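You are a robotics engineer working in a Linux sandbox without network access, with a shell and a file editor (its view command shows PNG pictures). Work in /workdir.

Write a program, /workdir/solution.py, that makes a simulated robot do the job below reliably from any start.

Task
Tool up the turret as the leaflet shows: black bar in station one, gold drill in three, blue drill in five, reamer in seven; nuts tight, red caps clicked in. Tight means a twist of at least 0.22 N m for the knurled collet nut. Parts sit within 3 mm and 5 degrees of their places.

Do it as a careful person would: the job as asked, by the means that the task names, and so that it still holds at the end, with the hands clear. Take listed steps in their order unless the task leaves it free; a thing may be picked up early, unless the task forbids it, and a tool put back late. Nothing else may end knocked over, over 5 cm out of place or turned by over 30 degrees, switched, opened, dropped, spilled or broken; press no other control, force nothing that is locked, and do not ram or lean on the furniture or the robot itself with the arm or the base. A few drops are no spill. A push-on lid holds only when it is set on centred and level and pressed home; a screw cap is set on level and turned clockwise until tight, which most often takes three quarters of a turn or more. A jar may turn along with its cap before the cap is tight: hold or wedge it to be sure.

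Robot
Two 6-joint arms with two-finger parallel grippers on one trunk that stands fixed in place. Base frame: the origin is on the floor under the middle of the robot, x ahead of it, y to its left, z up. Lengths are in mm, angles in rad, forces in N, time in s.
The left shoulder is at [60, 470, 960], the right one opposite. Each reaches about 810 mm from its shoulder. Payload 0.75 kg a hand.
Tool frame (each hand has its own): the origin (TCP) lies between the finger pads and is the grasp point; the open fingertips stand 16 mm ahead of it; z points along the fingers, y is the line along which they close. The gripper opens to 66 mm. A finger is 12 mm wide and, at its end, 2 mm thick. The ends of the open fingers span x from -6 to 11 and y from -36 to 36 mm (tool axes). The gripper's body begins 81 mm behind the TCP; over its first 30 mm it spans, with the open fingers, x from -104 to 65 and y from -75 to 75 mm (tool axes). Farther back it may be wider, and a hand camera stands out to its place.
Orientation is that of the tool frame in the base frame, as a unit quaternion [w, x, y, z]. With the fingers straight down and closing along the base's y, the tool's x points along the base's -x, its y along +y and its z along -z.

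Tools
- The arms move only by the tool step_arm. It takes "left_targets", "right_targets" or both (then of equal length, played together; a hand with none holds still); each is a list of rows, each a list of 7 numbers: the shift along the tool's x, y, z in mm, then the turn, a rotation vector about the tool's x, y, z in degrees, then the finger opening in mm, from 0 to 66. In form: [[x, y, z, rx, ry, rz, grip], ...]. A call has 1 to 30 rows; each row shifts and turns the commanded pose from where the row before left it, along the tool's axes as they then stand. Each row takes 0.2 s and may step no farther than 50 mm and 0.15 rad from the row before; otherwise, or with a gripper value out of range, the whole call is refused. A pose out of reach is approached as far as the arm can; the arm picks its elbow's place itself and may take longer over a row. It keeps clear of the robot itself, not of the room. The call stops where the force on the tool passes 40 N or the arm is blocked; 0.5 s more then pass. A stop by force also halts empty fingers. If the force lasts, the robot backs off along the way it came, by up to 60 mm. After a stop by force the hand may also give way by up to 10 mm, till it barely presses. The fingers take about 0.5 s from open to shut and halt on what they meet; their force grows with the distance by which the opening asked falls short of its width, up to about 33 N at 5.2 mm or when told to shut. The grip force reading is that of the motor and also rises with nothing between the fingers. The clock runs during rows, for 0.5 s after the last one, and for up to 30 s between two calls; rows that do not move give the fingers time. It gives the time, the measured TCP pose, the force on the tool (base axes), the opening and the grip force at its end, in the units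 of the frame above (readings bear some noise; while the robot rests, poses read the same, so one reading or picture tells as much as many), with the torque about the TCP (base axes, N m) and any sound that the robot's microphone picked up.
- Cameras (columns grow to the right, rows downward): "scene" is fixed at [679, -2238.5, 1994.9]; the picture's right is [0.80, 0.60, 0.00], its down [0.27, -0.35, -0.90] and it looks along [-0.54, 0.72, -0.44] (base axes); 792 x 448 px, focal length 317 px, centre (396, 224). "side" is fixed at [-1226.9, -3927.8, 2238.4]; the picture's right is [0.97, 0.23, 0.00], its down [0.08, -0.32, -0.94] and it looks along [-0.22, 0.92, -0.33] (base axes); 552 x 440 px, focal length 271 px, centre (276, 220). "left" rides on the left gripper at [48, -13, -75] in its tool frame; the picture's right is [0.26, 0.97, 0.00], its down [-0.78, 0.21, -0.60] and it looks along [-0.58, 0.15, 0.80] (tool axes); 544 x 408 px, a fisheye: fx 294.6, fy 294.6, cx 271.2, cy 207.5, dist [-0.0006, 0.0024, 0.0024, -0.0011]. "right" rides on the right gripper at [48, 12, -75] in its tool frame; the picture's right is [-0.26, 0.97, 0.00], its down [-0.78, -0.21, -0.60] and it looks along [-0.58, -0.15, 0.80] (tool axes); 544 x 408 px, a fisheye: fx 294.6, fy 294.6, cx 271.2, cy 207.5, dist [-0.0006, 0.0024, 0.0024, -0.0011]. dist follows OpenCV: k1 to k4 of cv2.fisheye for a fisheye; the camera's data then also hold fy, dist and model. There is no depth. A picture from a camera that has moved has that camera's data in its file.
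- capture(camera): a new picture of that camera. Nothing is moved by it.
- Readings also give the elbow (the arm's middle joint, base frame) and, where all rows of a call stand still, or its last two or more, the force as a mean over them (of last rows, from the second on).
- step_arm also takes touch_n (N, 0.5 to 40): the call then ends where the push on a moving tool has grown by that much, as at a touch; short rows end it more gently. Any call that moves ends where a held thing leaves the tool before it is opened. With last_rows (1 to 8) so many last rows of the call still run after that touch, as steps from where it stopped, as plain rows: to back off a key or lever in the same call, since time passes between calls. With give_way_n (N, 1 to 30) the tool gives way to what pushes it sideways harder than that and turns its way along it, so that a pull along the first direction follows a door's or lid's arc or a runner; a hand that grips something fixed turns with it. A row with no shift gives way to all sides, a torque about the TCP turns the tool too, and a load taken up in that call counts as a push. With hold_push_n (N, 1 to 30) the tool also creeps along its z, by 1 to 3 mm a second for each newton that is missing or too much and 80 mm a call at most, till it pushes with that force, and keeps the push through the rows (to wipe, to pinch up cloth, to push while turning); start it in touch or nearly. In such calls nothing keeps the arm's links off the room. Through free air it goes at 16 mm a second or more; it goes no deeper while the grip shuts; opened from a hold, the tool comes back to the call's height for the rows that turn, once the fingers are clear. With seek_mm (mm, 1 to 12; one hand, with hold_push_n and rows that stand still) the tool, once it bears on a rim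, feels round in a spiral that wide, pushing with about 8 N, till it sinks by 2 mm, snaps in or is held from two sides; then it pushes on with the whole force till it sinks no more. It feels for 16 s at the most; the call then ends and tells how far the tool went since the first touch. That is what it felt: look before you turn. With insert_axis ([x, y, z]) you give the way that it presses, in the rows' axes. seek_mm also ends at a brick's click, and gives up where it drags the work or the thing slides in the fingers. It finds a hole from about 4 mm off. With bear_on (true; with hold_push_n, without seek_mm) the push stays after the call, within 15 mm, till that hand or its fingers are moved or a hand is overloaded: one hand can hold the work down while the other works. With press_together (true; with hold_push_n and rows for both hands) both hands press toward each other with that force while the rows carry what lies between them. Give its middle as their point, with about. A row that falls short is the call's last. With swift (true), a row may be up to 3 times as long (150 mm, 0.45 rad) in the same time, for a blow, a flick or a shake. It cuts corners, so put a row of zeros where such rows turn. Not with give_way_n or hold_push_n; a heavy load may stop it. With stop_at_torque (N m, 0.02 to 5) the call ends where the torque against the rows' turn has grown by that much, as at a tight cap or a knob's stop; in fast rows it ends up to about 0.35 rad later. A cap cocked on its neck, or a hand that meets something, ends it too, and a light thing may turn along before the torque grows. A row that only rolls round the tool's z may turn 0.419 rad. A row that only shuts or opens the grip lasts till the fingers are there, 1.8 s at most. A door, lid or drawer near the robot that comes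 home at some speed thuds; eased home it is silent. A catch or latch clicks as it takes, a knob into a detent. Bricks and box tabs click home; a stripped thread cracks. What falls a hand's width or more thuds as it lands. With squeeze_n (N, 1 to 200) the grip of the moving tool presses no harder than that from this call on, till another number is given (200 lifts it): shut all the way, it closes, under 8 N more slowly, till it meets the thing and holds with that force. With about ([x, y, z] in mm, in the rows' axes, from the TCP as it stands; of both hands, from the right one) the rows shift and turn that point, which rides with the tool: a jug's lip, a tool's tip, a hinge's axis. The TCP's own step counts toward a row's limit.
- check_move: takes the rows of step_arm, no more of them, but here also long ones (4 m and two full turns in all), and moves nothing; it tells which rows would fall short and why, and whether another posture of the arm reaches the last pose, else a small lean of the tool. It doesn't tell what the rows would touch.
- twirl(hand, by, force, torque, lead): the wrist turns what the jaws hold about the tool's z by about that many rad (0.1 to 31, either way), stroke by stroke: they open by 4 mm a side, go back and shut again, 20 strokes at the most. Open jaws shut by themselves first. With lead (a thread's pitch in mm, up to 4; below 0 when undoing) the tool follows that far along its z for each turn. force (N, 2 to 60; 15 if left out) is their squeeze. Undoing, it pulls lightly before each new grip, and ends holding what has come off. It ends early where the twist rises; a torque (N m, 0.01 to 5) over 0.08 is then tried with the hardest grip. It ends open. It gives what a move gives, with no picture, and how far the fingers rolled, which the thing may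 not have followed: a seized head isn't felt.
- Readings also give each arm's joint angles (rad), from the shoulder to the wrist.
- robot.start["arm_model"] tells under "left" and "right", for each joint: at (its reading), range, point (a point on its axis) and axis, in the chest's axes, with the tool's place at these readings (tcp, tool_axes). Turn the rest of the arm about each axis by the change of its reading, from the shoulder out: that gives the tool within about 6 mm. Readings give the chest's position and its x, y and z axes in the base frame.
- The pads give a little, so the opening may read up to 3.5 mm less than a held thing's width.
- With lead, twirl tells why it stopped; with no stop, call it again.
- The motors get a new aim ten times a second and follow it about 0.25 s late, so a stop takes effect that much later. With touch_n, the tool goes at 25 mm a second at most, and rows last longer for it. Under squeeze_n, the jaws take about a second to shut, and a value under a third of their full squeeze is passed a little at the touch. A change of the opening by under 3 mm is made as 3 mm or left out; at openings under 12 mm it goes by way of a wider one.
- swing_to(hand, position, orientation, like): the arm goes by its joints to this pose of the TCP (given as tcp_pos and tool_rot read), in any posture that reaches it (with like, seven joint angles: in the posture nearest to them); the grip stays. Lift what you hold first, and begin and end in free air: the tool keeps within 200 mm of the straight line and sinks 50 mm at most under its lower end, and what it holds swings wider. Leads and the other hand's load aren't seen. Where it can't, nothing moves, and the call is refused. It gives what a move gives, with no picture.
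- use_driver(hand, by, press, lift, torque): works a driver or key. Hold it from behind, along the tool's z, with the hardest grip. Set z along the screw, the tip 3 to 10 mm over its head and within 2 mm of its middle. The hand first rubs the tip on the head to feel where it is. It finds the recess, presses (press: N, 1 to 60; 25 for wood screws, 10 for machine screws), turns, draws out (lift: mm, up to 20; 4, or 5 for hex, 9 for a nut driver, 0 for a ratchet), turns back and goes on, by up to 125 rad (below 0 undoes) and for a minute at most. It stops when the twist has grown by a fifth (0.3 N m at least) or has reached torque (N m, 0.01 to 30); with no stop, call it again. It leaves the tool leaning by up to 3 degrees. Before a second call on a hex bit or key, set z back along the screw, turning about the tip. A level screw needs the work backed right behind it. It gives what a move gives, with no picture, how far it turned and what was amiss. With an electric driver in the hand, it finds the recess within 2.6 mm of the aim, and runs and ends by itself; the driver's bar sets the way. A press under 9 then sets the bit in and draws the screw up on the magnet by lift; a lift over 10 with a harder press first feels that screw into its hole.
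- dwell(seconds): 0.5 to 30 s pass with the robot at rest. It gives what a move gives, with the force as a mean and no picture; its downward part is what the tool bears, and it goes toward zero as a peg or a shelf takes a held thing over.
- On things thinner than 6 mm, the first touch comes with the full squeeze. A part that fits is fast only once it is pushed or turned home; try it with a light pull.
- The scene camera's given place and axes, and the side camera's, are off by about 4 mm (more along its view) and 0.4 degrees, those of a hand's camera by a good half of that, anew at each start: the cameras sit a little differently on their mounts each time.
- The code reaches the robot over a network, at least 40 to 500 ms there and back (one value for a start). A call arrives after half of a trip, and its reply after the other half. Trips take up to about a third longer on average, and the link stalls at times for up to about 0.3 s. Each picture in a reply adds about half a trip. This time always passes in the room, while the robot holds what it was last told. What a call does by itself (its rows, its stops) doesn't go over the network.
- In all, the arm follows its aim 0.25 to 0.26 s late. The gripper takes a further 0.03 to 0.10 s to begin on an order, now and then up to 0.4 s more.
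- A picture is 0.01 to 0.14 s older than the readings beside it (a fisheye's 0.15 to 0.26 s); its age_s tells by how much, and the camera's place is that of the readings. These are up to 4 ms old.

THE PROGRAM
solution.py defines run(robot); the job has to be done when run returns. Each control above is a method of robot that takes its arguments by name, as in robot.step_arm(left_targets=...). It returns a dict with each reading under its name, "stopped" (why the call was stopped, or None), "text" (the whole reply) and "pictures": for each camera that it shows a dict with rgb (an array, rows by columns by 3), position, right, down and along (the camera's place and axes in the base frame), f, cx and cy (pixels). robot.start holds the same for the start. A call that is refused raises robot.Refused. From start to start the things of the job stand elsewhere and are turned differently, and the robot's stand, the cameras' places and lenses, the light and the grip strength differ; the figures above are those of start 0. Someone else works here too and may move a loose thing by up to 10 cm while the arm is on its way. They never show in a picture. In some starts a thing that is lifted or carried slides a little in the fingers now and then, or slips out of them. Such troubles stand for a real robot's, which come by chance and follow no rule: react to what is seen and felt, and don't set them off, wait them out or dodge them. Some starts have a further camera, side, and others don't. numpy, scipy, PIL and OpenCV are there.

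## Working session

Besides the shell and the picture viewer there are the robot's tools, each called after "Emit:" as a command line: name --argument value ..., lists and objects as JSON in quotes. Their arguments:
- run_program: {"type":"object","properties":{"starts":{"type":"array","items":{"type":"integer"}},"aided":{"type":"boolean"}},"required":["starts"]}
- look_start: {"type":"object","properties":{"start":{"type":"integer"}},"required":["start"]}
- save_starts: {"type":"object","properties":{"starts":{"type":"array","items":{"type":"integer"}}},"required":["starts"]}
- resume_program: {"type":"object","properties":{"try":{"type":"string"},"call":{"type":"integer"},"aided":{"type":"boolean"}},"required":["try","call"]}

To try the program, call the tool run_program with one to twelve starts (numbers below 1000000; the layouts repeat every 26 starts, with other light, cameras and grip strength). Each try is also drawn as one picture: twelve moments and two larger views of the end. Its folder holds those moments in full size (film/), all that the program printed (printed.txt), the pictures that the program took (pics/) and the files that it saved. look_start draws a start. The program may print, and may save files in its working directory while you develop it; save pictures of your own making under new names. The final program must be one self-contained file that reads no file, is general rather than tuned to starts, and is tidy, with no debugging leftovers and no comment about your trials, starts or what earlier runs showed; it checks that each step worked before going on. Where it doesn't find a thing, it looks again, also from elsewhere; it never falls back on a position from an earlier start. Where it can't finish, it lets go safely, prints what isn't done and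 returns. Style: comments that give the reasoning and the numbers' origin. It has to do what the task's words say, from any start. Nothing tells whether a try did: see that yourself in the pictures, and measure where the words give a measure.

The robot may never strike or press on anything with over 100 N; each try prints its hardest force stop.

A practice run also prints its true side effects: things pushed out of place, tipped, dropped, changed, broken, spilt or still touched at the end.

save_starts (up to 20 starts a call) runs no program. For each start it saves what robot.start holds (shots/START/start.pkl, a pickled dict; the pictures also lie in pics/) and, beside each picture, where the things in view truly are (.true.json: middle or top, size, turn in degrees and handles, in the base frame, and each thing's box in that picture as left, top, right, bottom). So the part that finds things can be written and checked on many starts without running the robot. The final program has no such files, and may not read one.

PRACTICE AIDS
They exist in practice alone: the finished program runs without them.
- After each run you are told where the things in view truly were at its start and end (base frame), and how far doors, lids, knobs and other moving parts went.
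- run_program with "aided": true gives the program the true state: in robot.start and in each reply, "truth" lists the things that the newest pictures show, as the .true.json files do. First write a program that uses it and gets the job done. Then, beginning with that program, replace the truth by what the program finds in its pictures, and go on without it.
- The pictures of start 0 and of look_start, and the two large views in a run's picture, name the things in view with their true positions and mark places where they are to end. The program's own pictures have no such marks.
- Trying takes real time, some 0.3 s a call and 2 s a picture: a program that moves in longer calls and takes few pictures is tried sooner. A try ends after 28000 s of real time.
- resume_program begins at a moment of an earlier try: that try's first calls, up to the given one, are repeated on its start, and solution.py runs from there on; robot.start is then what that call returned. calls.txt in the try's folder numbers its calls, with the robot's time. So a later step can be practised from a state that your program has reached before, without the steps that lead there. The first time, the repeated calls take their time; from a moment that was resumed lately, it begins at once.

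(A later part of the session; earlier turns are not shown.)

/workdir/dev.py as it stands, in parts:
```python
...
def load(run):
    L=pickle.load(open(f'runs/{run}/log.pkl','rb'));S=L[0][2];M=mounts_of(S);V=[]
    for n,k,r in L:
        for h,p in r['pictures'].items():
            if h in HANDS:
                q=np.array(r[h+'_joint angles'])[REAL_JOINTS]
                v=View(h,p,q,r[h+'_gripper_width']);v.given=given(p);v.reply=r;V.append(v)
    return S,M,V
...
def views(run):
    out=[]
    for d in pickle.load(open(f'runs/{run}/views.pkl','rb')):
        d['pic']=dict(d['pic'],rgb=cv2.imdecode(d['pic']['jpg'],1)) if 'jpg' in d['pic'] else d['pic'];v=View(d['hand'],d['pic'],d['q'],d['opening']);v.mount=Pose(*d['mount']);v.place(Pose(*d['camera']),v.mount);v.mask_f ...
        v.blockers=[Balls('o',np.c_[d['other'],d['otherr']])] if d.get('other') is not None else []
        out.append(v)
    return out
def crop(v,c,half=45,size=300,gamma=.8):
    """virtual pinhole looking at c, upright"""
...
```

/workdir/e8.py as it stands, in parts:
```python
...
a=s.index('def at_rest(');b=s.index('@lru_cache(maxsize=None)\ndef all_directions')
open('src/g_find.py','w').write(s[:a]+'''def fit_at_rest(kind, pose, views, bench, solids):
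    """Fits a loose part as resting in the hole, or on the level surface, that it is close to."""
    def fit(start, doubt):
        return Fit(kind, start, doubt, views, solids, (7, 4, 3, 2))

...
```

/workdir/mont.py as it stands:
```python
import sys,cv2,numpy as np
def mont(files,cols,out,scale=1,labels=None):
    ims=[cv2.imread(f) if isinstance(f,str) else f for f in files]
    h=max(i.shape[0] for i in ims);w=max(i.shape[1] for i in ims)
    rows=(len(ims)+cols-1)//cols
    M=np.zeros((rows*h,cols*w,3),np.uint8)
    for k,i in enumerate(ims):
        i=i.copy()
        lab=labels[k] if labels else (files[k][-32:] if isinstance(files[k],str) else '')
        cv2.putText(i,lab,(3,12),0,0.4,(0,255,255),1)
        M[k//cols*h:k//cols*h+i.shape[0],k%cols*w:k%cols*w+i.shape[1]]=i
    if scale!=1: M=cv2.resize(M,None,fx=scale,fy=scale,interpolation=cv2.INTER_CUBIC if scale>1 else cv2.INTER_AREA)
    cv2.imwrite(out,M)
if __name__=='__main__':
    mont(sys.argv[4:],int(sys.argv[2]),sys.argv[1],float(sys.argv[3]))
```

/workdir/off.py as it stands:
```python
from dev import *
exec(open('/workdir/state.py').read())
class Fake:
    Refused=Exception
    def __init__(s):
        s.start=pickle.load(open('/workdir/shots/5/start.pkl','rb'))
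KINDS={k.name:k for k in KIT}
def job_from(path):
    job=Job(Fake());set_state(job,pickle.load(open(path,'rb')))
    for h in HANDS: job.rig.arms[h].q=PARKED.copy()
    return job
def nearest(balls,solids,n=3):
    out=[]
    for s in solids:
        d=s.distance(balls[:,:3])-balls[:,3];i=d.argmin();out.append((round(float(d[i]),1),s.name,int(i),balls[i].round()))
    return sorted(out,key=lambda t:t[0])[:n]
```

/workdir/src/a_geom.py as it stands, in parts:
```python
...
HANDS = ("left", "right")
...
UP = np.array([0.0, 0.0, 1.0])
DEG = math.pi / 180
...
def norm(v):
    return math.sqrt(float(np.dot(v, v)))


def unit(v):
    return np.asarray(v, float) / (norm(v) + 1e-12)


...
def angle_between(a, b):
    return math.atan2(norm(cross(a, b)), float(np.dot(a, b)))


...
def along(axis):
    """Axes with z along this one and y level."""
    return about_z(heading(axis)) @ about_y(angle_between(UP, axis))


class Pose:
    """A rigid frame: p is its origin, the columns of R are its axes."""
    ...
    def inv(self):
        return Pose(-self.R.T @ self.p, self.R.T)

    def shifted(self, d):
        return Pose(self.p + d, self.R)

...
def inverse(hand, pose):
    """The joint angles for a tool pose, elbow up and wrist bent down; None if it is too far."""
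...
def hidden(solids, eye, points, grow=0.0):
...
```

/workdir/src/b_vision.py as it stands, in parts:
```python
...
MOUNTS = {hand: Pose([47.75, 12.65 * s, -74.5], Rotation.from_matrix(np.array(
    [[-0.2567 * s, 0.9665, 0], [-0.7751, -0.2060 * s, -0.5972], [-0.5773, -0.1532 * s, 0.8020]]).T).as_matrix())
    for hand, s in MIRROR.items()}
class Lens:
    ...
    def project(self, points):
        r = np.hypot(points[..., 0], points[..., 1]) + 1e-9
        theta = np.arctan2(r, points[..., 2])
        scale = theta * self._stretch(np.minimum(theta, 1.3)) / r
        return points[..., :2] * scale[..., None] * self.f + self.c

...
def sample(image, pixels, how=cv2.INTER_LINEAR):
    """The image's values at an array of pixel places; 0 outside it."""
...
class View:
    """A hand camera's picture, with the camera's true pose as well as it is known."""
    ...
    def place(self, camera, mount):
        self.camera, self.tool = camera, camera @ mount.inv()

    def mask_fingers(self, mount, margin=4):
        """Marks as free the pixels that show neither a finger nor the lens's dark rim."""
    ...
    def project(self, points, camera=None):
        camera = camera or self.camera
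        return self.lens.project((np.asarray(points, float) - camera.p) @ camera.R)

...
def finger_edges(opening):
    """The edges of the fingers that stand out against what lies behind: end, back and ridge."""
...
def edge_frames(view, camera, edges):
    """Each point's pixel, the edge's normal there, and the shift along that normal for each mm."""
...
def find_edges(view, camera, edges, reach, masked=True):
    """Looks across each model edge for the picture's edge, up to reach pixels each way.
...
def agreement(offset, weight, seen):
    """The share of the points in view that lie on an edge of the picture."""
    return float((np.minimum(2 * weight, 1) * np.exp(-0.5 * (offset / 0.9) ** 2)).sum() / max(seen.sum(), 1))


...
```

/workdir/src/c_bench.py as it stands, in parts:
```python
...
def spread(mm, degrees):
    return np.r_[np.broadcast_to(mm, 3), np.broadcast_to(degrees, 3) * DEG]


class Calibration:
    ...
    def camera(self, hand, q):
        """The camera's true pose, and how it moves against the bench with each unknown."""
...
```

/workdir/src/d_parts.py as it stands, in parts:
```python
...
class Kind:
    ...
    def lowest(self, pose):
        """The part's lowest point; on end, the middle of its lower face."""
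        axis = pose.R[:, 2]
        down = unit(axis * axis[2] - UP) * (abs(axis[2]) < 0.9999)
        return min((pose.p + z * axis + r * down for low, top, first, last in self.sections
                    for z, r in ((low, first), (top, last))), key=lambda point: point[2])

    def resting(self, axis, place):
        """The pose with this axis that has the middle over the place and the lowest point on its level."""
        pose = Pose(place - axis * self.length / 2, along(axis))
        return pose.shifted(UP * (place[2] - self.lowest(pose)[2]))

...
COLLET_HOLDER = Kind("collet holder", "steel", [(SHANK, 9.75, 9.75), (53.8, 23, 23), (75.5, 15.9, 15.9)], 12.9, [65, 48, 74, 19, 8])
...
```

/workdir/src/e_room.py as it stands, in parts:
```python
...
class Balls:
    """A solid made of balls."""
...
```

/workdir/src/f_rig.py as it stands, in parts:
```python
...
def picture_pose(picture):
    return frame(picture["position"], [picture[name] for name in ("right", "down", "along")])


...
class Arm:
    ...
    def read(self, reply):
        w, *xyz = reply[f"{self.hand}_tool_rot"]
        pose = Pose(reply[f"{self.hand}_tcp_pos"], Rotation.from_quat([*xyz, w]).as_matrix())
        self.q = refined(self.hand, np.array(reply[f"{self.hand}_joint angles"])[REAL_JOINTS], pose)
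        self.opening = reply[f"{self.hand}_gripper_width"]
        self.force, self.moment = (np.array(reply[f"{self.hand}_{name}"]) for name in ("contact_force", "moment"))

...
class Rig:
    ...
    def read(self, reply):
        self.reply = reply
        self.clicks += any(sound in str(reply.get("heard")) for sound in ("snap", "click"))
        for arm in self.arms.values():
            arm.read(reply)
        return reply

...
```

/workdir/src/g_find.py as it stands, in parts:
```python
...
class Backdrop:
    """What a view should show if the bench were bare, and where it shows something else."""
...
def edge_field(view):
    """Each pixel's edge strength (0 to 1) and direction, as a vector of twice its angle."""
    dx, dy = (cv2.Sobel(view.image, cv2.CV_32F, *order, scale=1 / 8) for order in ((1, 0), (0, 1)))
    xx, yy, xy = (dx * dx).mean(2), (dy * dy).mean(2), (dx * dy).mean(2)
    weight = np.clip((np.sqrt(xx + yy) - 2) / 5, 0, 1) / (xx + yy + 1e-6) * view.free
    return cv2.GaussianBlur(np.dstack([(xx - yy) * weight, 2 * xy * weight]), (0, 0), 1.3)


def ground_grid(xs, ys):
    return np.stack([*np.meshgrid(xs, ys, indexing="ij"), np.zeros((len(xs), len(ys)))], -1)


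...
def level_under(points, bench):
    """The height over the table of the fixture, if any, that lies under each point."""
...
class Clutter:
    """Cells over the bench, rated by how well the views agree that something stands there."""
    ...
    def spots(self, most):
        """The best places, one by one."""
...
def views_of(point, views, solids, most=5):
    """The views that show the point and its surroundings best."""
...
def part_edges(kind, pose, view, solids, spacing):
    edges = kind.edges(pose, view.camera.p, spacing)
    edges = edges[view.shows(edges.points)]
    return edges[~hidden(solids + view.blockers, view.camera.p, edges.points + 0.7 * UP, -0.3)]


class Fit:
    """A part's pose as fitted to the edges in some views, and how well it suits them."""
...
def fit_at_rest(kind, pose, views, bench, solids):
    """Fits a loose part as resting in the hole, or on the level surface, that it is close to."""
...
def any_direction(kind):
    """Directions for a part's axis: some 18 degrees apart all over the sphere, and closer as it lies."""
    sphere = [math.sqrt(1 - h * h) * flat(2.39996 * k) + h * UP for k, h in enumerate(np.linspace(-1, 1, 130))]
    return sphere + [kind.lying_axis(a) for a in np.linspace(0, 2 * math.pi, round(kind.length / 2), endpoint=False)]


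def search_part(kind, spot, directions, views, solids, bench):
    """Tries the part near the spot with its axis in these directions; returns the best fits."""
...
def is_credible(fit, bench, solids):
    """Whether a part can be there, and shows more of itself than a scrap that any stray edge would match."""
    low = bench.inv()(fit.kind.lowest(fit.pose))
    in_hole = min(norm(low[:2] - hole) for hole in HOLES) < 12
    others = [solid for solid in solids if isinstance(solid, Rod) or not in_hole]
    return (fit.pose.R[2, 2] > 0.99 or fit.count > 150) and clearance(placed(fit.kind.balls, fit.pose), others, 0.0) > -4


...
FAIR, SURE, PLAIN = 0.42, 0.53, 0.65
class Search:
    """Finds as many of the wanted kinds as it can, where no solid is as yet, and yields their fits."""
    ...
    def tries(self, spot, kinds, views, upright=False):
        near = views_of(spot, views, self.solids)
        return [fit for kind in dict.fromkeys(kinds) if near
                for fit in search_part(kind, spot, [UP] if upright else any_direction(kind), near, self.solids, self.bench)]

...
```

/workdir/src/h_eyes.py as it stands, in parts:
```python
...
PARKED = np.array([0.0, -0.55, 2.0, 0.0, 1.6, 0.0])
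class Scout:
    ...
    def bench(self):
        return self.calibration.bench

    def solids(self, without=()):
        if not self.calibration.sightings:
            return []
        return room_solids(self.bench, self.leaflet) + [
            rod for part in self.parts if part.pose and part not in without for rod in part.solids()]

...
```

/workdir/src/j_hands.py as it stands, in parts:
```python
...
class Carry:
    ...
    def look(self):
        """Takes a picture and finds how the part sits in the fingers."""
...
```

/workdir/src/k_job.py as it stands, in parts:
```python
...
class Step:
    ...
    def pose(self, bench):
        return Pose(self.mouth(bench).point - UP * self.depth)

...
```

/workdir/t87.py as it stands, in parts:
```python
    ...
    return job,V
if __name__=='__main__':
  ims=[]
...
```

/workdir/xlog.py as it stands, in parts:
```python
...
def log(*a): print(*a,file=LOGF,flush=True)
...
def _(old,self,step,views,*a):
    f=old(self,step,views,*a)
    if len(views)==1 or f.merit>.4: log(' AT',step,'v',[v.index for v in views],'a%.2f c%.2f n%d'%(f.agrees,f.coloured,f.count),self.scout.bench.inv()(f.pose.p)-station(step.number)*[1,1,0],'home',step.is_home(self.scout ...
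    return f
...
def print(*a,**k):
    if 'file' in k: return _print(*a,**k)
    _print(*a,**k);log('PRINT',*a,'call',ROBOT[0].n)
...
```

View /workdir/v/a.png

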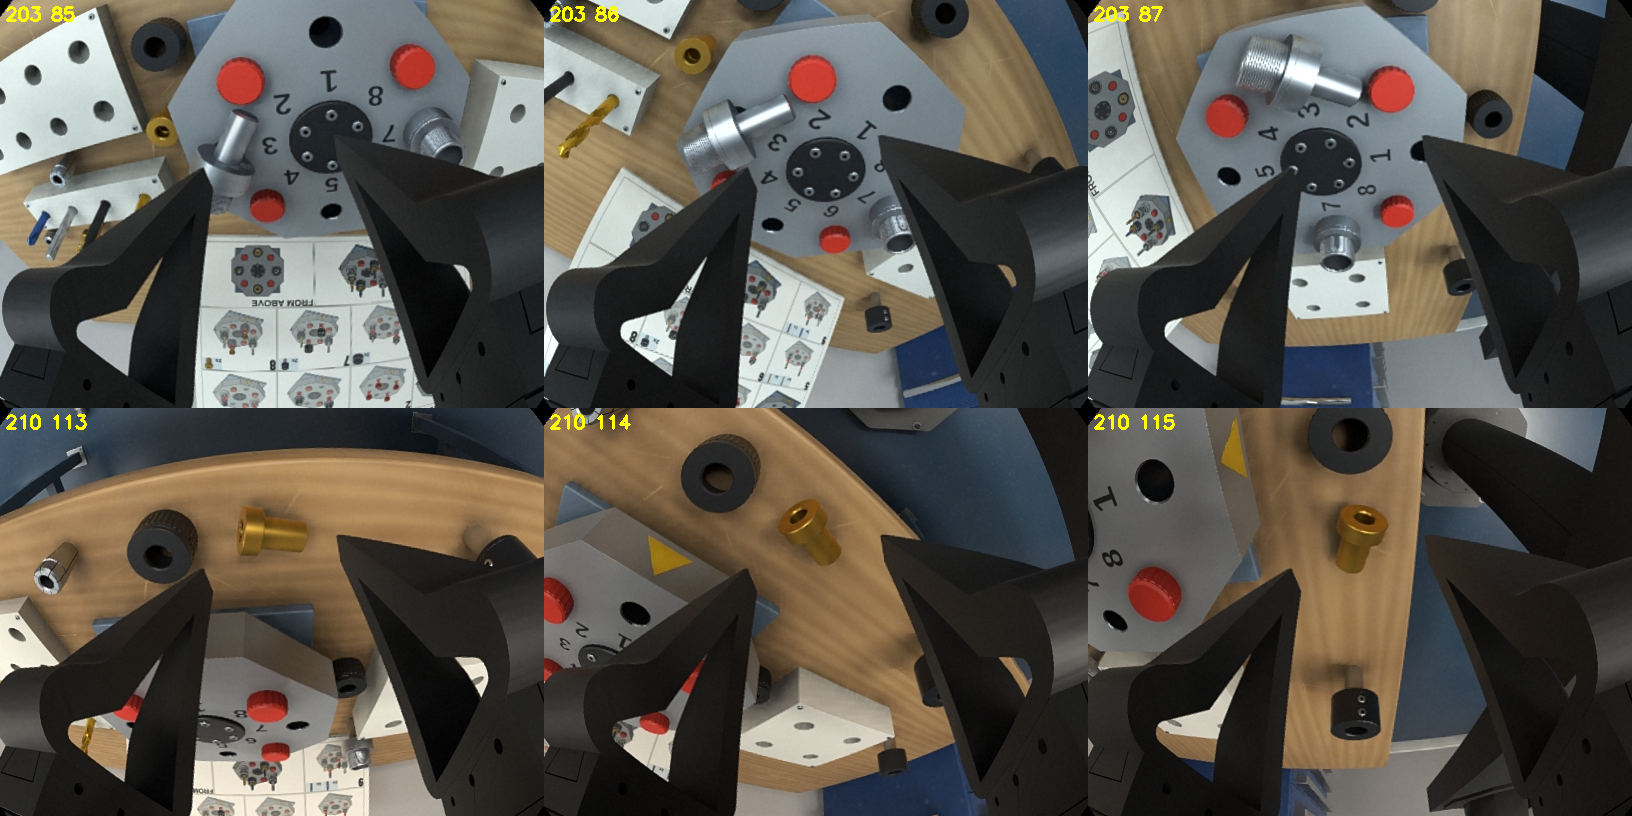

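```bash
cd /workdir && cat runs/063_start203/pics/425_right.json; cat state.py; cat > t93.py <<'EOF'
from off import *
import json
def replay(run,state,a,b,opening=None):
    job=job_from(f'runs/{run}/state_{state}.pkl');sc=job.scout
    fs=sorted(f for f in glob.glob(f'runs/{run}/pics/*.png') if f.endswith(('left.png','right.png')) and '/000_' not in f)
    V=[]
    for i in range(a,b):
        f=fs[i];hand='left' if 'left' in f else 'right';p=json.load(open(f[:-4]+'.json'));p['rgb']=cv2.imread(f)[...,::-1]
        q=inverse(hand,picture_pose(p)@MOUNTS[hand].inv())
        for h in HANDS: job.rig.arms[h].q=PARKED.copy()
        job.rig.arms[hand].q=q
        job.rig.picture=lambda h:View(hand,p,q,(opening or {}).get(hand,66))
        v=sc.look(hand);v.index=i;V.append(v)
    return job,V
if __name__=='__main__':
    job,V=replay('063_start203',6,53,88,dict(left=45))
    sc=job.scout;B=sc.bench;print([int(v.anchored) for v in V])
    c=B([0,-90,85]);solids=sc.solids()
    for W in (V[:17],V[:32]):
        cl=Clutter(W,B,solids);sp=list(cl.spots(300));print(len(sp),[(i,B.inv()(p).round()) for i,p in enumerate(sp) if norm((p-c)[:2])<50])
        near=views_of(c,W,solids);print([v.index for v in near])
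        t=time.time();F=search_part(COLLET_HOLDER,c,any_direction(COLLET_HOLDER),near,solids,B);print(time.time()-t)
        for f in F:
            g=fit_at_rest(f.kind,f.pose,near,B,solids)
            print('a%.2f c%.2f n%d'%(f.agrees,f.coloured,f.count),B.inv()(f.middle),f.pose.R[:,2],'-> a%.2f c%.2f'%(g.agrees,g.coloured),is_credible(g,B,solids))
    cv2.imwrite('v/a.png',np.vstack([np.hstack([crop(v,c,70,300)[0] for v in near]),np.hstack([cv2.resize(np.dstack([(v.backdrop.evidence*100+128).astype(np.uint8)]*3),(300,225)) for v in near])]))
EOF
ulimit -v 3000000; python3 t93.py
```

```text
{"position": [458.8, -70.2, 916.0], "right": [0.1292, 0.9892, 0.0689], "down": [0.4824, -0.1234, 0.8672], "along": [0.8663, -0.0788, -0.4932], "f": 294.6, "cx": 271.2, "cy": 207.5, "fy": 294.6, "dist": [-0.0006, 0.0024, 0.0024, -0.0011], "model": "fisheye", "age_s": 0.178}
def P2(p): return None if p is None else (p.p,p.R)
def P1(p): return None if p is None else Pose(*p)
def get_state(job):
    sc=job.scout;c=sc.calibration
    return dict(x=c.x,guess=c.guess,doubt=c.doubt,bench=P2(c.bench),sight=[(h,q,P2(s),i) for h,q,s,i in c.sightings],ms=[(h,P2(m),i) for h,m,i in c.mount_sightings],
      parts=[(p.kind.name,P2(p.pose),P2(p.grasp),job.steps.index(p.step) if p.step else None) for p in sc.parts],leaflet=P2(sc.leaflet),wood=sc.wood,done=[s.done for s in job.steps],
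      setbacks=[(p,h.hand,h.lean,h.height) for p,h in sc.rig.setbacks],
      arms={h:(a.way,a.grip,sc.parts.index(a.load) if a.load else None) for h,a in sc.rig.arms.items()})
def set_state(job,st):
    sc=job.scout;c=sc.calibration
    c.x,c.guess,c.doubt=st['x'],st['guess'],st['doubt'];c.sightings=[(h,q,P1(s),i) for h,q,s,i in st['sight']];c.mount_sightings=[(h,P1(m),i) for h,m,i in st['ms']]
    c.bench=P1(st['bench']);c.update();sc.parts=[]
    K={k.name:k for k in KIT}
    for n,p,g,k in st['parts']:
        part=Part(K[n],P1(p));part.grasp=P1(g);sc.parts.append(part)
        if k is not None: job.steps[k].accept(part)
    for s,d in zip(job.steps,st['done']): s.done=s.clicked=d
    sc.calibrated=True;sc.leaflet=P1(st['leaflet']);sc.wood=st['wood'];sc.rig.setbacks=[(p,Hold(*h)) for p,*h in st.get('setbacks',[])]
    for h,(w,g,l) in st['arms'].items():
        a=sc.rig.arms[h];a.way,a.grip,a.load=w,g,None if l is None else sc.parts[l]
[0, 1, 1, 1, 0, 1, 1, 1, 1, 1, 1, 1, 1, 1, 1, 1, 0, 0, 1, 0, 0, 1, 1, 0, 1, 1, 1, 1, 1, 1, 1, 1, 1, 1, 1]
300 [(4, array([ 22., -90., 122.])), (6, array([-30., -58., 122.])), (34, array([ -6., -58., 122.])), (94, array([  42., -110.,  122.])), (122, array([   2., -126.,    5.])), (165, array([ 18., -66., 122.])), (175, array([ -22., -110.,  122.])), (253, array([-26., -86.,  67.])), (266, array([ -2., -94.,  67.]))]
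[68, 67, 65, 58, 57]
1.7529873847961426
a0.29 c1.00 n1133 [ 22.12 -82.68  83.52] [-0.87 -0.5  -0.02] -> a0.30 c1.00 True
a0.27 c1.00 n1088 [ 20.71 -82.87  84.38] [-0.83 -0.55  0.01] -> a0.28 c1.00 True
a0.25 c1.00 n1081 [  -4.19 -104.38   84.9 ] [0.78 0.63 0.  ] -> a0.25 c1.00 True
a0.24 c1.00 n1187 [ 20.17 -88.22  83.23] [-0.89 -0.4   0.22] -> a0.24 c1.00 True
a0.32 c1.00 n1030 [  -3.94 -110.01   84.63] [0.85 0.52 0.03] -> a0.31 c1.00 True
a0.26 c1.00 n1010 [   2.86 -102.4    84.81] [-0.7  -0.61  0.37] -> a0.26 c1.00 True
300 [(2, array([-34., -62., 122.])), (43, array([-10., -58., 122.])), (46, array([  -2., -130.,   60.])), (81, array([ 30., -98., 122.])), (94, array([-18., -82., 122.])), (167, array([ 42., -74., 122.])), (191, array([ 14., -74.,  96.])), (242, array([ -34., -106.,   67.])), (257, array([ -10., -106.,   67.])), (268, array([ 18., -50.,  67.]))]
[83, 68, 67, 81, 65]
1.6148478984832764
a0.31 c1.00 n1000 [ 21.73 -78.41  88.27] [ 0.88  0.31 -0.36] -> a0.30 c1.00 False
a0.28 c1.00 n1157 [ 21.24 -88.12  82.47] [-0.9  -0.36  0.24] -> a0.27 c1.00 False
a0.21 c1.00 n1116 [  12.56 -108.12   89.73] [-0.92 -0.11  0.37] -> a0.24 c1.00 True
a0.29 c1.00 n1092 [-14.19 -71.79  99.05] [-0.08 -0.63 -0.78] -> a0.31 c1.00 True
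a0.24 c1.00 n1081 [-15.73 -82.31 102.21] [-0.5  -0.3  -0.81] -> a0.24 c1.00 True
a0.31 c1.00 n1090 [  9.74 -81.44  96.85] [-0.26 -0.72 -0.64] -> a0.31 c1.00 True
```

View /workdir/v/a.png

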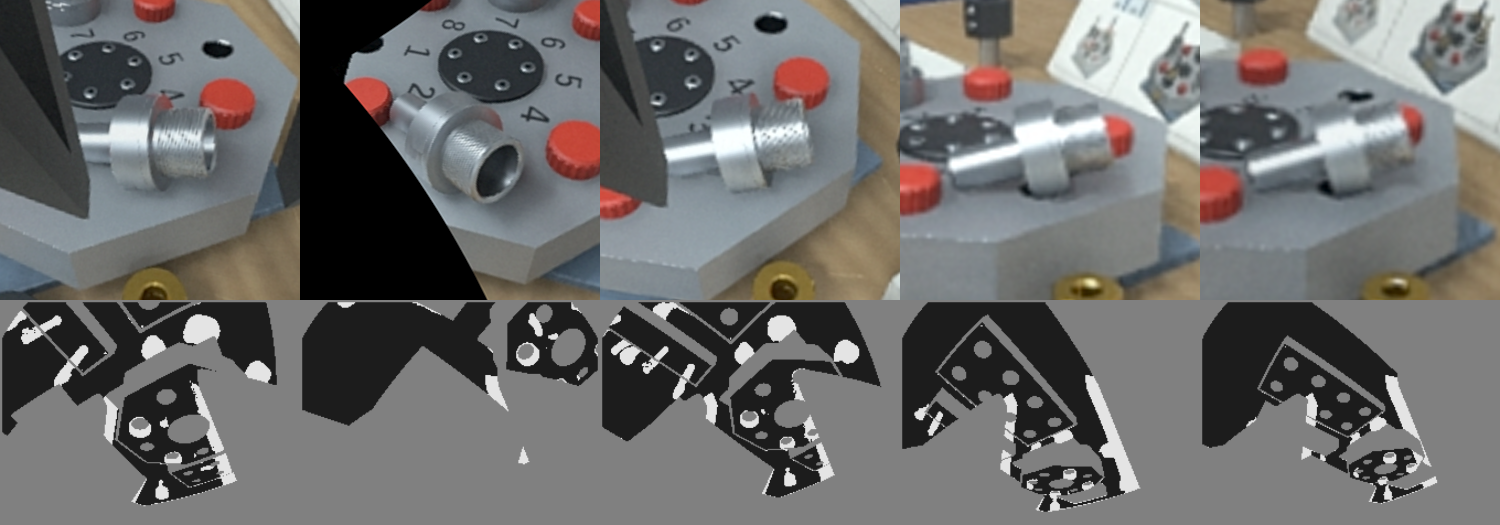

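```bash
cd /workdir && cat > t94.py <<'EOF'
from t93 import *
job,V=replay('063_start203',6,53,88,dict(left=45))
sc=job.scout;B=sc.bench;solids=sc.solids();c=B([0,-85,80]);K=COLLET_HOLDER
rng=np.random.default_rng(0)
ims=[]
for near in (views_of(c,V[:17],solids),V[-3:]):
    best=[]
    for k in range(60):
        ax=unit(np.array([.87,-.45,.25])+rng.normal(size=3)*.12);m=B([-5,-82,80])+rng.normal(size=3)*4
        f=Fit(K,Pose(m-ax*K.length/2,along(ax)),np.diag(spread(4,10)**2),near,solids,(4,3,2,2));best.append(f)
    best.sort(key=lambda f:-f.merit)
    print([round(f.merit,2) for f in best[::4]])
    f=best[0];print('a%.2f c%.2f n%d'%(f.agrees,f.coloured,f.count),B.inv()(f.middle),f.pose.R[:,2],B.inv()(K.lowest(f.pose)),is_credible(f,B,solids))
    g=fit_at_rest(K,f.pose,near,B,solids);print('rest a%.2f'%g.agrees,B.inv()(g.middle))
    row=[]
    for v in near:
        im,pr=crop(v,c,60,300);pts(im,pr(part_edges(K,f.pose,v,solids,2.).points));row.append(im)
    ims.append(np.hstack(row+[np.zeros((300,300,3),np.uint8)]*(5-len(row))))
cv2.imwrite('v/a.png',np.vstack(ims))
EOF
ulimit -v 3000000; python3 t94.py
```

```text
[0.45, 0.42, 0.35, 0.33, 0.31, 0.29, 0.28, 0.27, 0.26, 0.25, 0.24, 0.24, 0.23, 0.22, 0.22]
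a0.45 c1.00 n1113 [ -4.79 -79.68  81.14] [ 0.79 -0.55  0.26] [ -0.92 -82.37  58.59] True
rest a0.41 [ -5.73 -80.48  83.65]
[0.57, 0.43, 0.33, 0.29, 0.26, 0.25, 0.24, 0.23, 0.23, 0.21, 0.21, 0.2, 0.19, 0.18, 0.16]
a0.57 c1.00 n673 [ -4.92 -79.72  80.71] [ 0.8  -0.54  0.25] [ -1.12 -82.29  58.13] True
rest a0.48 [ -6.03 -79.85  83.21]
```

View /workdir/v/a.png

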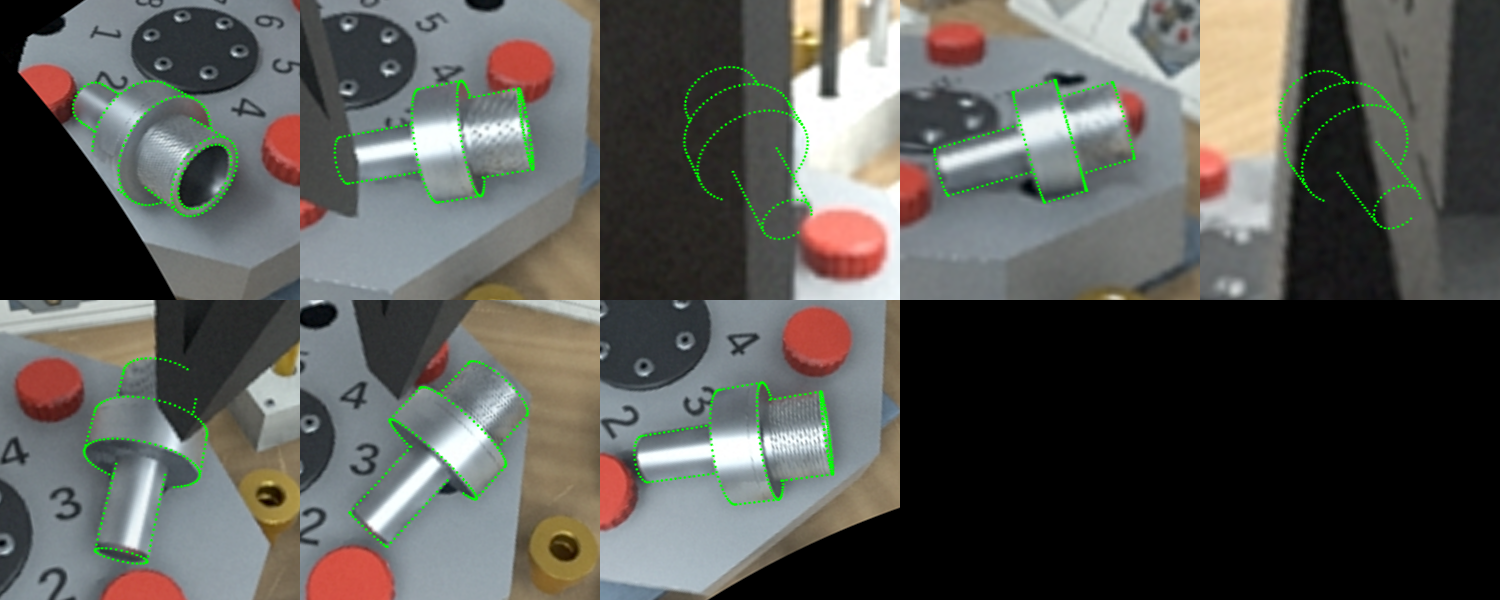

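```bash
cd /workdir && python3 - <<'EOF'
import re
s=open('t93.py').read()
s=s.replace("        job.rig.picture=lambda h:View(hand,p,q,(opening or {}).get(hand,66))\n","""        if hand not in OP:
            v=View(hand,p,q,66);m=job.rig.calibration.mounts[hand];v.mask_fingers(m)
            def ag(o):
                off,w,_,seen=find_edges(v,m,finger_edges(o),2,False);return agreement(off,w,seen)
            OP[hand]=max(np.arange(0,66.1,.5),key=ag);print(hand,OP[hand],ag(OP[hand]))
        job.rig.picture=lambda h:View(hand,p,q,OP[hand])
""").replace("    V=[]\n","    V=[];OP={}\n")
open('t93.py','w').write(s)
EOF
cat > t95.py <<'EOF'
from t93 import *
job,V=replay('063_start203',6,53,88)
sc=job.scout;B=sc.bench;solids=sc.solids();K=COLLET_HOLDER
ax=unit([.8,-.54,.25]);T=Pose(B([-4.9,-79.7,80.7])-ax*K.length/2,along(ax))
c=B([0,-85,80])
for near in (views_of(c,V[:17],solids),views_of(c,V[:32],solids),V[-3:]):
    f=Fit(K,T,np.diag(spread(4,10)**2),near,solids,(4,3,2,2));print([v.index for v in near],'true merit %.2f'%f.merit)
    steps=np.arange(-21,22,3.);grid=ground_grid(steps,steps).reshape(-1,3);ground=np.r_[c[:2],B.p[2]];levels=level_under(ground+grid,B)
    for dz in (0,-3.5):
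        rated=[]
        for axis in any_direction(K):
            shifts=grid+np.outer(levels+dz,UP);pose=K.resting(axis,ground);middle,merit,count=pose(UP*K.length/2),0,12
            for view in near:
                edges=K.edges(pose,view.camera.p,5.0);edges=edges[~hidden(solids,view.camera.p,edges.points+UP*(levels[len(grid)//2]+1))]
                pixels,normal,_=edge_frames(view,view.camera,edges);slide=view.project(middle+shifts)-view.project(middle)
                field=sample(edge_field(view),pixels+slide[:,None],cv2.INTER_NEAREST)
                merit=merit+field[...,0]@(normal[:,0]**2-normal[:,1]**2)+field[...,1]@(2*normal.prod(1));count+=len(edges)
            p=pose.shifted(shifts[merit.argmax()])
            rated.append((round(merit.max()/count,3),round(angle_between(axis,ax)/DEG),round(norm(p(UP*K.length/2)-f.middle),1)))
        rated.sort(reverse=True);print('  ',dz,rated[:6],[(i,r) for i,r in enumerate(rated) if r[1]<16][:3])
EOF
ulimit -v 3000000; python3 t95.py
```

```text
left 13.5 0.7630869796393095
right 46.0 0.7754191705896536
[68, 67, 60, 65] true merit 0.64
   0 [(np.float64(0.119), 90, 23.2), (np.float64(0.118), 43, 27.9), (np.float64(0.114), 98, 23.2), (np.float64(0.113), 60, 27.4), (np.float64(0.112), 102, 22.5), (np.float64(0.11), 73, 21.1)] [(83, (np.float64(0.071), 15, 6.1)), (84, (np.float64(0.071), 10, 6.1)), (87, (np.float64(0.07), 13, 23.7))]
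   -3.5 [(np.float64(0.133), 73, 20.2), (np.float64(0.126), 98, 22.8), (np.float64(0.116), 94, 28.2), (np.float64(0.114), 60, 26.4), (np.float64(0.112), 112, 25.9), (np.float64(0.111), 121, 26.4)] [(64, (np.float64(0.078), 10, 28.3)), (78, (np.float64(0.074), 12, 4.2)), (124, (np.float64(0.06), 13, 33.0))]
[83, 68, 67, 84, 60] true merit 0.65
   0 [(np.float64(0.141), 71, 20.5), (np.float64(0.122), 12, 11.6), (np.float64(0.117), 73, 21.2), (np.float64(0.113), 111, 36.9), (np.float64(0.112), 123, 29.0), (np.float64(0.112), 43, 27.9)] [(1, (np.float64(0.122), 12, 11.6)), (11, (np.float64(0.107), 10, 6.1)), (13, (np.float64(0.102), 15, 7.7))]
   -3.5 [(np.float64(0.139), 111, 33.2), (np.float64(0.124), 73, 20.4), (np.float64(0.121), 122, 35.9), (np.float64(0.118), 138, 36.4), (np.float64(0.117), 117, 33.3), (np.float64(0.114), 62, 26.7)] [(13, (np.float64(0.107), 10, 7.2)), (14, (np.float64(0.105), 13, 10.0)), (15, (np.float64(0.105), 12, 8.4))]
[85, 86, 87] true merit 0.61
   0 [(np.float64(0.165), 70, 27.6), (np.float64(0.146), 133, 19.8), (np.float64(0.125), 81, 26.4), (np.float64(0.124), 79, 12.6), (np.float64(0.123), 71, 23.3), (np.float64(0.122), 164, 20.5)] [(26, (np.float64(0.099), 13, 9.2)), (58, (np.float64(0.082), 15, 20.5)), (111, (np.float64(0.063), 12, 11.5))]
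   -3.5 [(np.float64(0.178), 70, 27.1), (np.float64(0.134), 133, 20.9), (np.float64(0.132), 81, 28.6), (np.float64(0.127), 119, 24.1), (np.float64(0.127), 71, 25.1), (np.float64(0.123), 164, 20.0)] [(12, (np.float64(0.114), 13, 8.7)), (73, (np.float64(0.079), 10, 15.4)), (89, (np.float64(0.074), 15, 17.6))]
```

```bash
cd /workdir && cat > t96.py <<'EOF'
from t93 import *
import cProfile,pstats
job,V=replay('063_start203',6,53,70)
sc=job.scout;B=sc.bench;solids=sc.solids();K=COLLET_HOLDER
c=B([0,-85,80]);near=views_of(c,V,solids)
pr=cProfile.Profile();pr.enable()
for k in range(3): search_part(K,c,any_direction(K),near,solids,B)
pr.disable();pstats.Stats(pr).sort_stats('cumtime').print_stats(16)
EOF
ulimit -v 3000000; python3 t96.py | cut -c1-150 | tail -n 26
```

```text
left 13.5 0.7630869796393095
right 46.0 0.7754191705896536
         2950899 function calls (2948883 primitive calls) in 5.511 seconds

   Ordered by: cumulative time
   List reduced from 227 to 16 due to restriction <16>

   ncalls  tottime  percall  cumtime  percall filename:lineno(function)
        3    0.617    0.206    5.363    1.788 /workdir/src/g_find.py:240(search_part)
     2304    0.188    0.000    2.085    0.001 /workdir/src/d_parts.py:78(edges)
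     4608    0.736    0.000    1.819    0.000 /workdir/src/a_geom.py:253(hidden)
       18    0.007    0.000    0.811    0.045 /workdir/src/g_find.py:162(__init__)
    10257    0.225    0.000    0.575    0.000 /workdir/src/b_vision.py:149(circle)
      288    0.005    0.000    0.541    0.002 /workdir/src/g_find.py:153(part_edges)
    13824    0.166    0.000    0.517    0.000 /workdir/src/b_vision.py:142(line)
     3456    0.043    0.000    0.441    0.000 /workdir/src/b_vision.py:37(sample)
     2304    0.076    0.000    0.401    0.000 /workdir/src/b_vision.py:169(edge_frames)
     9414    0.353    0.000    0.396    0.000 /workdir/src/a_geom.py:234(hides)
     8217    0.225    0.000    0.352    0.000 /workdir/src/a_geom.py:209(hides)
    10257    0.018    0.000    0.327    0.000 /workdir/src/a_geom.py:65(across)
    23624    0.150    0.000    0.311    0.000 /workdir/src/a_geom.py:25(cross)
    48126    0.289    0.000    0.289    0.000 {method 'reduce' of 'numpy.ufunc' objects}
     8928    0.058    0.000    0.276    0.000 /workdir/src/b_vision.py:98(project)
     3456    0.274    0.000    0.274    0.000 {remap}
```

```bash
cd /workdir && cat t85.py; ls -d runs/06[0-3]* runs/059* | tr '\n' ' '
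```

```text
# list drops with outcome
import re,sys,glob,pickle
import numpy as np
NM={'boring holder':'boring holder','collet holder':'collet holder','reducing sleeve':'reducing sleeve','spring collet':'spring collet','collet nut':'knurled collet nut','red cap':'blanking cap','gold drill':'twist drill','black bar':'boring bar','reamer':'reamer','blue drill':'short spot drill'}
for d in sorted(glob.glob(f'runs/{sys.argv[1]}*')):
    L=open(d+'/log.txt').read().split('\n');V=pickle.load(open(d+"/views.pkl","rb")) if __import__("os").path.exists(d+"/views.pkl") else None
    if V is None: continue
    O=V[-1]['O'];print(d,O)
    for i,l in enumerate(L):
        if l.startswith('TAKE'): kind=next(k for k in NM if l.startswith('TAKE '+k));c0=int(re.search(r'call (\d+)',l)[1])
        if l.startswith('DROP') or ('!!' in l and 'held thing left' in l):
            j=next(k for k in range(i,len(L)) if L[k].startswith('STOCK'));c1=int(L[j].split()[-1])
            cd=int(next(L[k] for k in range(i,len(L)) if L[k].startswith('PRINT')).split()[-1])
            before={tuple(t['centre']) for v in V if v['call']<=c0 for t in v['truth'] if t['name']==NM[kind]}
            after={tuple(t['centre']):t['tilt'] for v in V if cd+6<v['call']<=c1 for t in v['truth'] if t['name']==NM[kind]}
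            new=[(tuple(int(x) for x in np.array(p)-O),t) for p,t in after.items() if all(np.linalg.norm(np.subtract(p,b))>2 for b in before)][-1:]
            nxt=next((L[k] for k in range(j+1,len(L)) if L[k].startswith(('PRINT',' AT'))),'')
            st=next(L[k] for k in range(j,len(L)) if L[k].startswith('STATE')).split()[1]
            odd=re.findall(r"\('%s', array\(\[([^\]]*)\]\), (\d+)\)"%kind,L[j]);miss=re.search(r'missing (\[.*?\])',L[j])[1]
            print(' ','S'+st,kind,re.sub(r'\s+',' ',l[l.index('row'):]) if l.startswith('DROP') else 'NATURAL','->',new,'| found',[(re.sub(r'[ .]','',a),b) for a,b in odd],miss if kind in miss else '','|','ok' if nxt.startswith(' AT') else nxt.split(': ')[1][:40])
runs/059_start158 runs/060_start158 runs/061_start182 runs/061_start187 runs/061_start190 runs/061_start193 runs/061_start196 runs/061_start198 runs/062_start190 runs/063_start200 runs/063_start201 runs/063_start202 runs/063_start203 runs/063_start204 runs/063_start205 runs/063_start206 runs/063_start207 runs/063_start209 runs/063_start210 runs/063_start211 runs/063_start214 
```

```bash
cd /workdir && cat > t97.py <<'EOF'
# collect fallen-part cases
from off import *
import re,os
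NM={'boring holder':'boring holder','collet holder':'collet holder','reducing sleeve':'reducing sleeve','spring collet':'spring collet','collet nut':'knurled collet nut','red cap':'blanking cap','gold drill':'twist drill','black bar':'boring bar','reamer':'reamer','blue drill':'short spot drill'}
CASES=[]
for d in sorted(glob.glob('runs/06[13]*')):
    if not os.path.exists(d+'/views.pkl'): continue
    L=open(d+'/log.txt').read().split('\n');V=pickle.load(open(d+"/views.pkl","rb"));O=V[-1]['O']
    for i,l in enumerate(L):
        if l.startswith('TAKE'): kind=next(k for k in NM if l.startswith('TAKE '+k));c0=int(re.search(r'call (\d+)',l)[1])
        if l.startswith('DROP') or ('!!' in l and 'held thing left' in l):
            j=next((k for k in range(i,len(L)) if L[k].startswith('STOCK')),None)
            if j is None: continue
            c1=int(L[j].split()[-1]);cd=int(next(L[k] for k in range(i,len(L)) if L[k].startswith('PRINT')).split()[-1])
            before={tuple(t['centre']) for v in V if v['call']<=c0 for t in v['truth'] if t['name']==NM[kind]}
            after={tuple(t['centre']):t['tilt'] for v in V if cd+6<v['call']<=c1 for t in v['truth'] if t['name']==NM[kind]}
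            new=[(np.array(p)-O,t) for p,t in after.items() if all(np.linalg.norm(np.subtract(p,b))>2 for b in before)][-1:]
            st=next((L[k] for k in range(j,len(L)) if L[k].startswith('STATE')),None)
            if st and new and new[0][0][2]>0 and 10<new[0][1]<170:
                CASES.append(dict(run=d,state=st.split()[1],kind=kind,c=new[0][0],tilt=new[0][1],views=[{k:v[k] for k in v if k not in('truth','parts')} for v in V if cd<v['call']<=c1][:18]))
pickle.dump(CASES,open('cases.pkl','wb'));print(len(CASES))
EOF
cat > t98.py <<'EOF'
from t93 import *
import dev
def cases():
    for C in pickle.load(open('cases.pkl','rb')):
        job=job_from(f"{C['run']}/state_{C['state']}.pkl");sc=job.scout;B=sc.bench;V=[];c=B(C['c']);kind=KINDS[C['kind']]
        sc.parts=[p for p in sc.parts if norm(p.middle-c)>12]
        for d in C['views']:
            d['pic']=dict(d['pic'],rgb=cv2.imdecode(d['pic']['jpg'],1));v=View(d['hand'],d['pic'],d['q'],d['opening']);m=Pose(*d['mount']);v.place(B@Pose(*d['camera']),m);v.mask_fingers(m)
            v.blockers=[Balls('o',np.c_[B(d['other']),d['otherr']])] if d.get('other') is not None else [];V.append(v)
        near=views_of(c,V,sc.solids())
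        for v in near: v.backdrop=Backdrop(v,B,sc.solids(),sc.wood[v.hand])
        yield C['run'][5:]+' '+C['state'],job,near,kind,c,C['tilt']
    job,V=replay('063_start203',6,53,88);c=job.scout.bench([-4.9,-79.7,80.7])
    for W in (V[:17],V[:32],V[-3:]): yield '203',job,views_of(c,W,job.scout.solids()),COLLET_HOLDER,c,75
if __name__=='__main__':
    ok=0;T=0
    for name,job,near,kind,c,tilt in cases():
        sc=job.scout;B=sc.bench
        if not near: print(name,kind.name,'no views');continue
        s=Search.__new__(Search);s.bench,s.solids=B,sc.solids();out=[]
        for off in ((7.3,-6.1,0),(-9.4,4.9,0)):
            t=time.time();tr=s.tries(c+off,[kind],near);T+=time.time()-t;b=s.best(tr,near,FAIR)
            good=bool(b) and norm(b.middle-c)<3;ok+=good;out.append(('%.2f/%.1f'%(b.merit,norm(b.middle-c)) if b else '-')+('' if good else '!!'))
        print(name,kind.name,B.inv()(c).round(),tilt,len(near),out)
    print(ok,T)
EOF
ulimit -v 3000000; python3 t97.py && python3 t98.py > v/o_old.txt; cat v/o_old.txt
```

```text
38
061_start182 11 gold drill [ 158. -155.    6.] 90 4 ['0.69/1.3', '0.60/1.4']
061_start182 19 reducing sleeve [-60. -37.  82.] 48 3 ['-!!', '-!!']
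061_start182 22 blue drill [  99. -180.    6.] 90 3 ['0.61/1.2', '0.60/1.2']
061_start182 26 black bar [ -51. -134.    6.] 90 3 ['0.92/0.9', '0.92/0.9']
061_start187 11 gold drill [   0. -154.    6.] 90 2 ['-!!', '-!!']
061_start187 14 collet nut [-144.  344.   21.] 90 3 ['0.84/0.4', '0.84/0.4']
061_start187 15 collet nut [-90. 309.  21.] 90 3 ['0.71/0.3', '0.71/0.3']
061_start187 20 boring holder [-172.  119.   23.] 90 4 ['0.75/0.3', '0.75/0.3']
061_start187 24 blue drill [  97. -141.    6.] 90 5 ['0.79/4.6!!', '0.79/4.6!!']
061_start190 8 spring collet [  16. -200.   11.] 83 5 ['0.48/3.3!!', '0.45/2.6']
061_start190 12 reamer [  72. -310.   39.] 90 5 ['0.68/1.1', '0.68/1.0']
061_start190 20 blue drill [175.  93.   6.] 90 5 ['0.87/1.0', '0.87/1.0']
061_start193 19 blue drill [ 29. -53.  70.] 87 2 ['0.66/4.3!!', '-!!']
061_start196 10 spring collet [-32.  59.  73.] 83 5 ['0.56/0.8', '0.56/0.8']
061_start196 16 reamer [ -29. -253.   28.] 90 5 ['0.69/0.2', '0.69/0.4']
061_start196 20 boring holder [  10. -210.   23.] 74 5 ['0.65/1.5', '0.65/1.5']
061_start196 26 reducing sleeve [ 49. -26.  75.] 82 5 ['0.56/1.8', '0.72/0.6']
061_start196 28 blue drill no views
061_start198 17 gold drill [  -2. -208.   34.] 97 5 ['-!!', '-!!']
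061_start198 27 reducing sleeve [  29. -148.   13.] 82 2 ['0.69/0.5', '0.69/0.5']
061_start198 29 blue drill [  25. -246.    6.] 90 4 ['0.85/0.7', '0.85/0.7']
063_start200 6 collet holder [   6. -143.   23.] 90 4 ['0.67/0.5', '0.67/0.5']
063_start200 9 spring collet [   5. -267.   11.] 84 5 ['0.50/10.9!!', '0.56/0.8']
063_start200 18 boring holder [-160.  207.   23.] 90 3 ['0.72/0.5', '0.70/0.5']
063_start201 5 red cap [-59.  52.  73.] 88 4 ['0.58/2.0', '0.58/2.0']
063_start201 9 collet holder [-68. 200.  23.] 90 5 ['0.66/0.4', '0.66/0.4']
063_start201 19 boring holder [-179.  208.   23.] 90 2 ['0.74/0.7', '0.74/0.6']
063_start201 24 black bar [-135. -144.    6.] 90 4 ['0.78/0.7', '0.79/0.7']
063_start201 25 black bar [-132. -140.    6.] 90 4 ['0.90/1.0', '0.90/1.0']
063_start202 11 spring collet [-190.   66.   11.] 83 3 ['0.68/1.3', '0.68/1.2']
063_start204 6 collet holder [ 265. -115.   23.] 90 5 ['0.69/1.1', '0.69/1.3']
063_start204 21 black bar [ 16. -10.  72.] 90 4 ['0.70/2.0', '0.70/2.0']
063_start205 6 collet holder [   9. -150.   23.] 90 4 ['0.66/0.3', '0.66/0.3']
063_start205 9 spring collet [ 156. -316.   11.] 83 5 ['0.64/0.2', '0.60/1.1']
063_start205 10 spring collet [ 149. -152.   11.] 83 5 ['0.54/0.6', '0.54/1.3']
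063_start205 13 spring collet [  14. -247.   11.] 83 5 ['0.53/12.1!!', '0.48/1.5']
063_start209 5 collet holder [ 0. 57. 84.] 69 5 ['0.65/0.6', '0.65/0.6']
063_start211 14 collet nut [-27. -47.  83.] 90 3 ['0.62/1.2', '0.58/2.3']
left 13.5 0.7630869796393095
right 46.0 0.7754191705896536
203 collet holder [ -5. -80.  81.] 75 4 ['-!!', '-!!']
203 collet holder [ -5. -80.  81.] 75 5 ['-!!', '-!!']
203 collet holder [ -5. -80.  81.] 75 3 ['-!!', '-!!']
61 79.12545037269592
```

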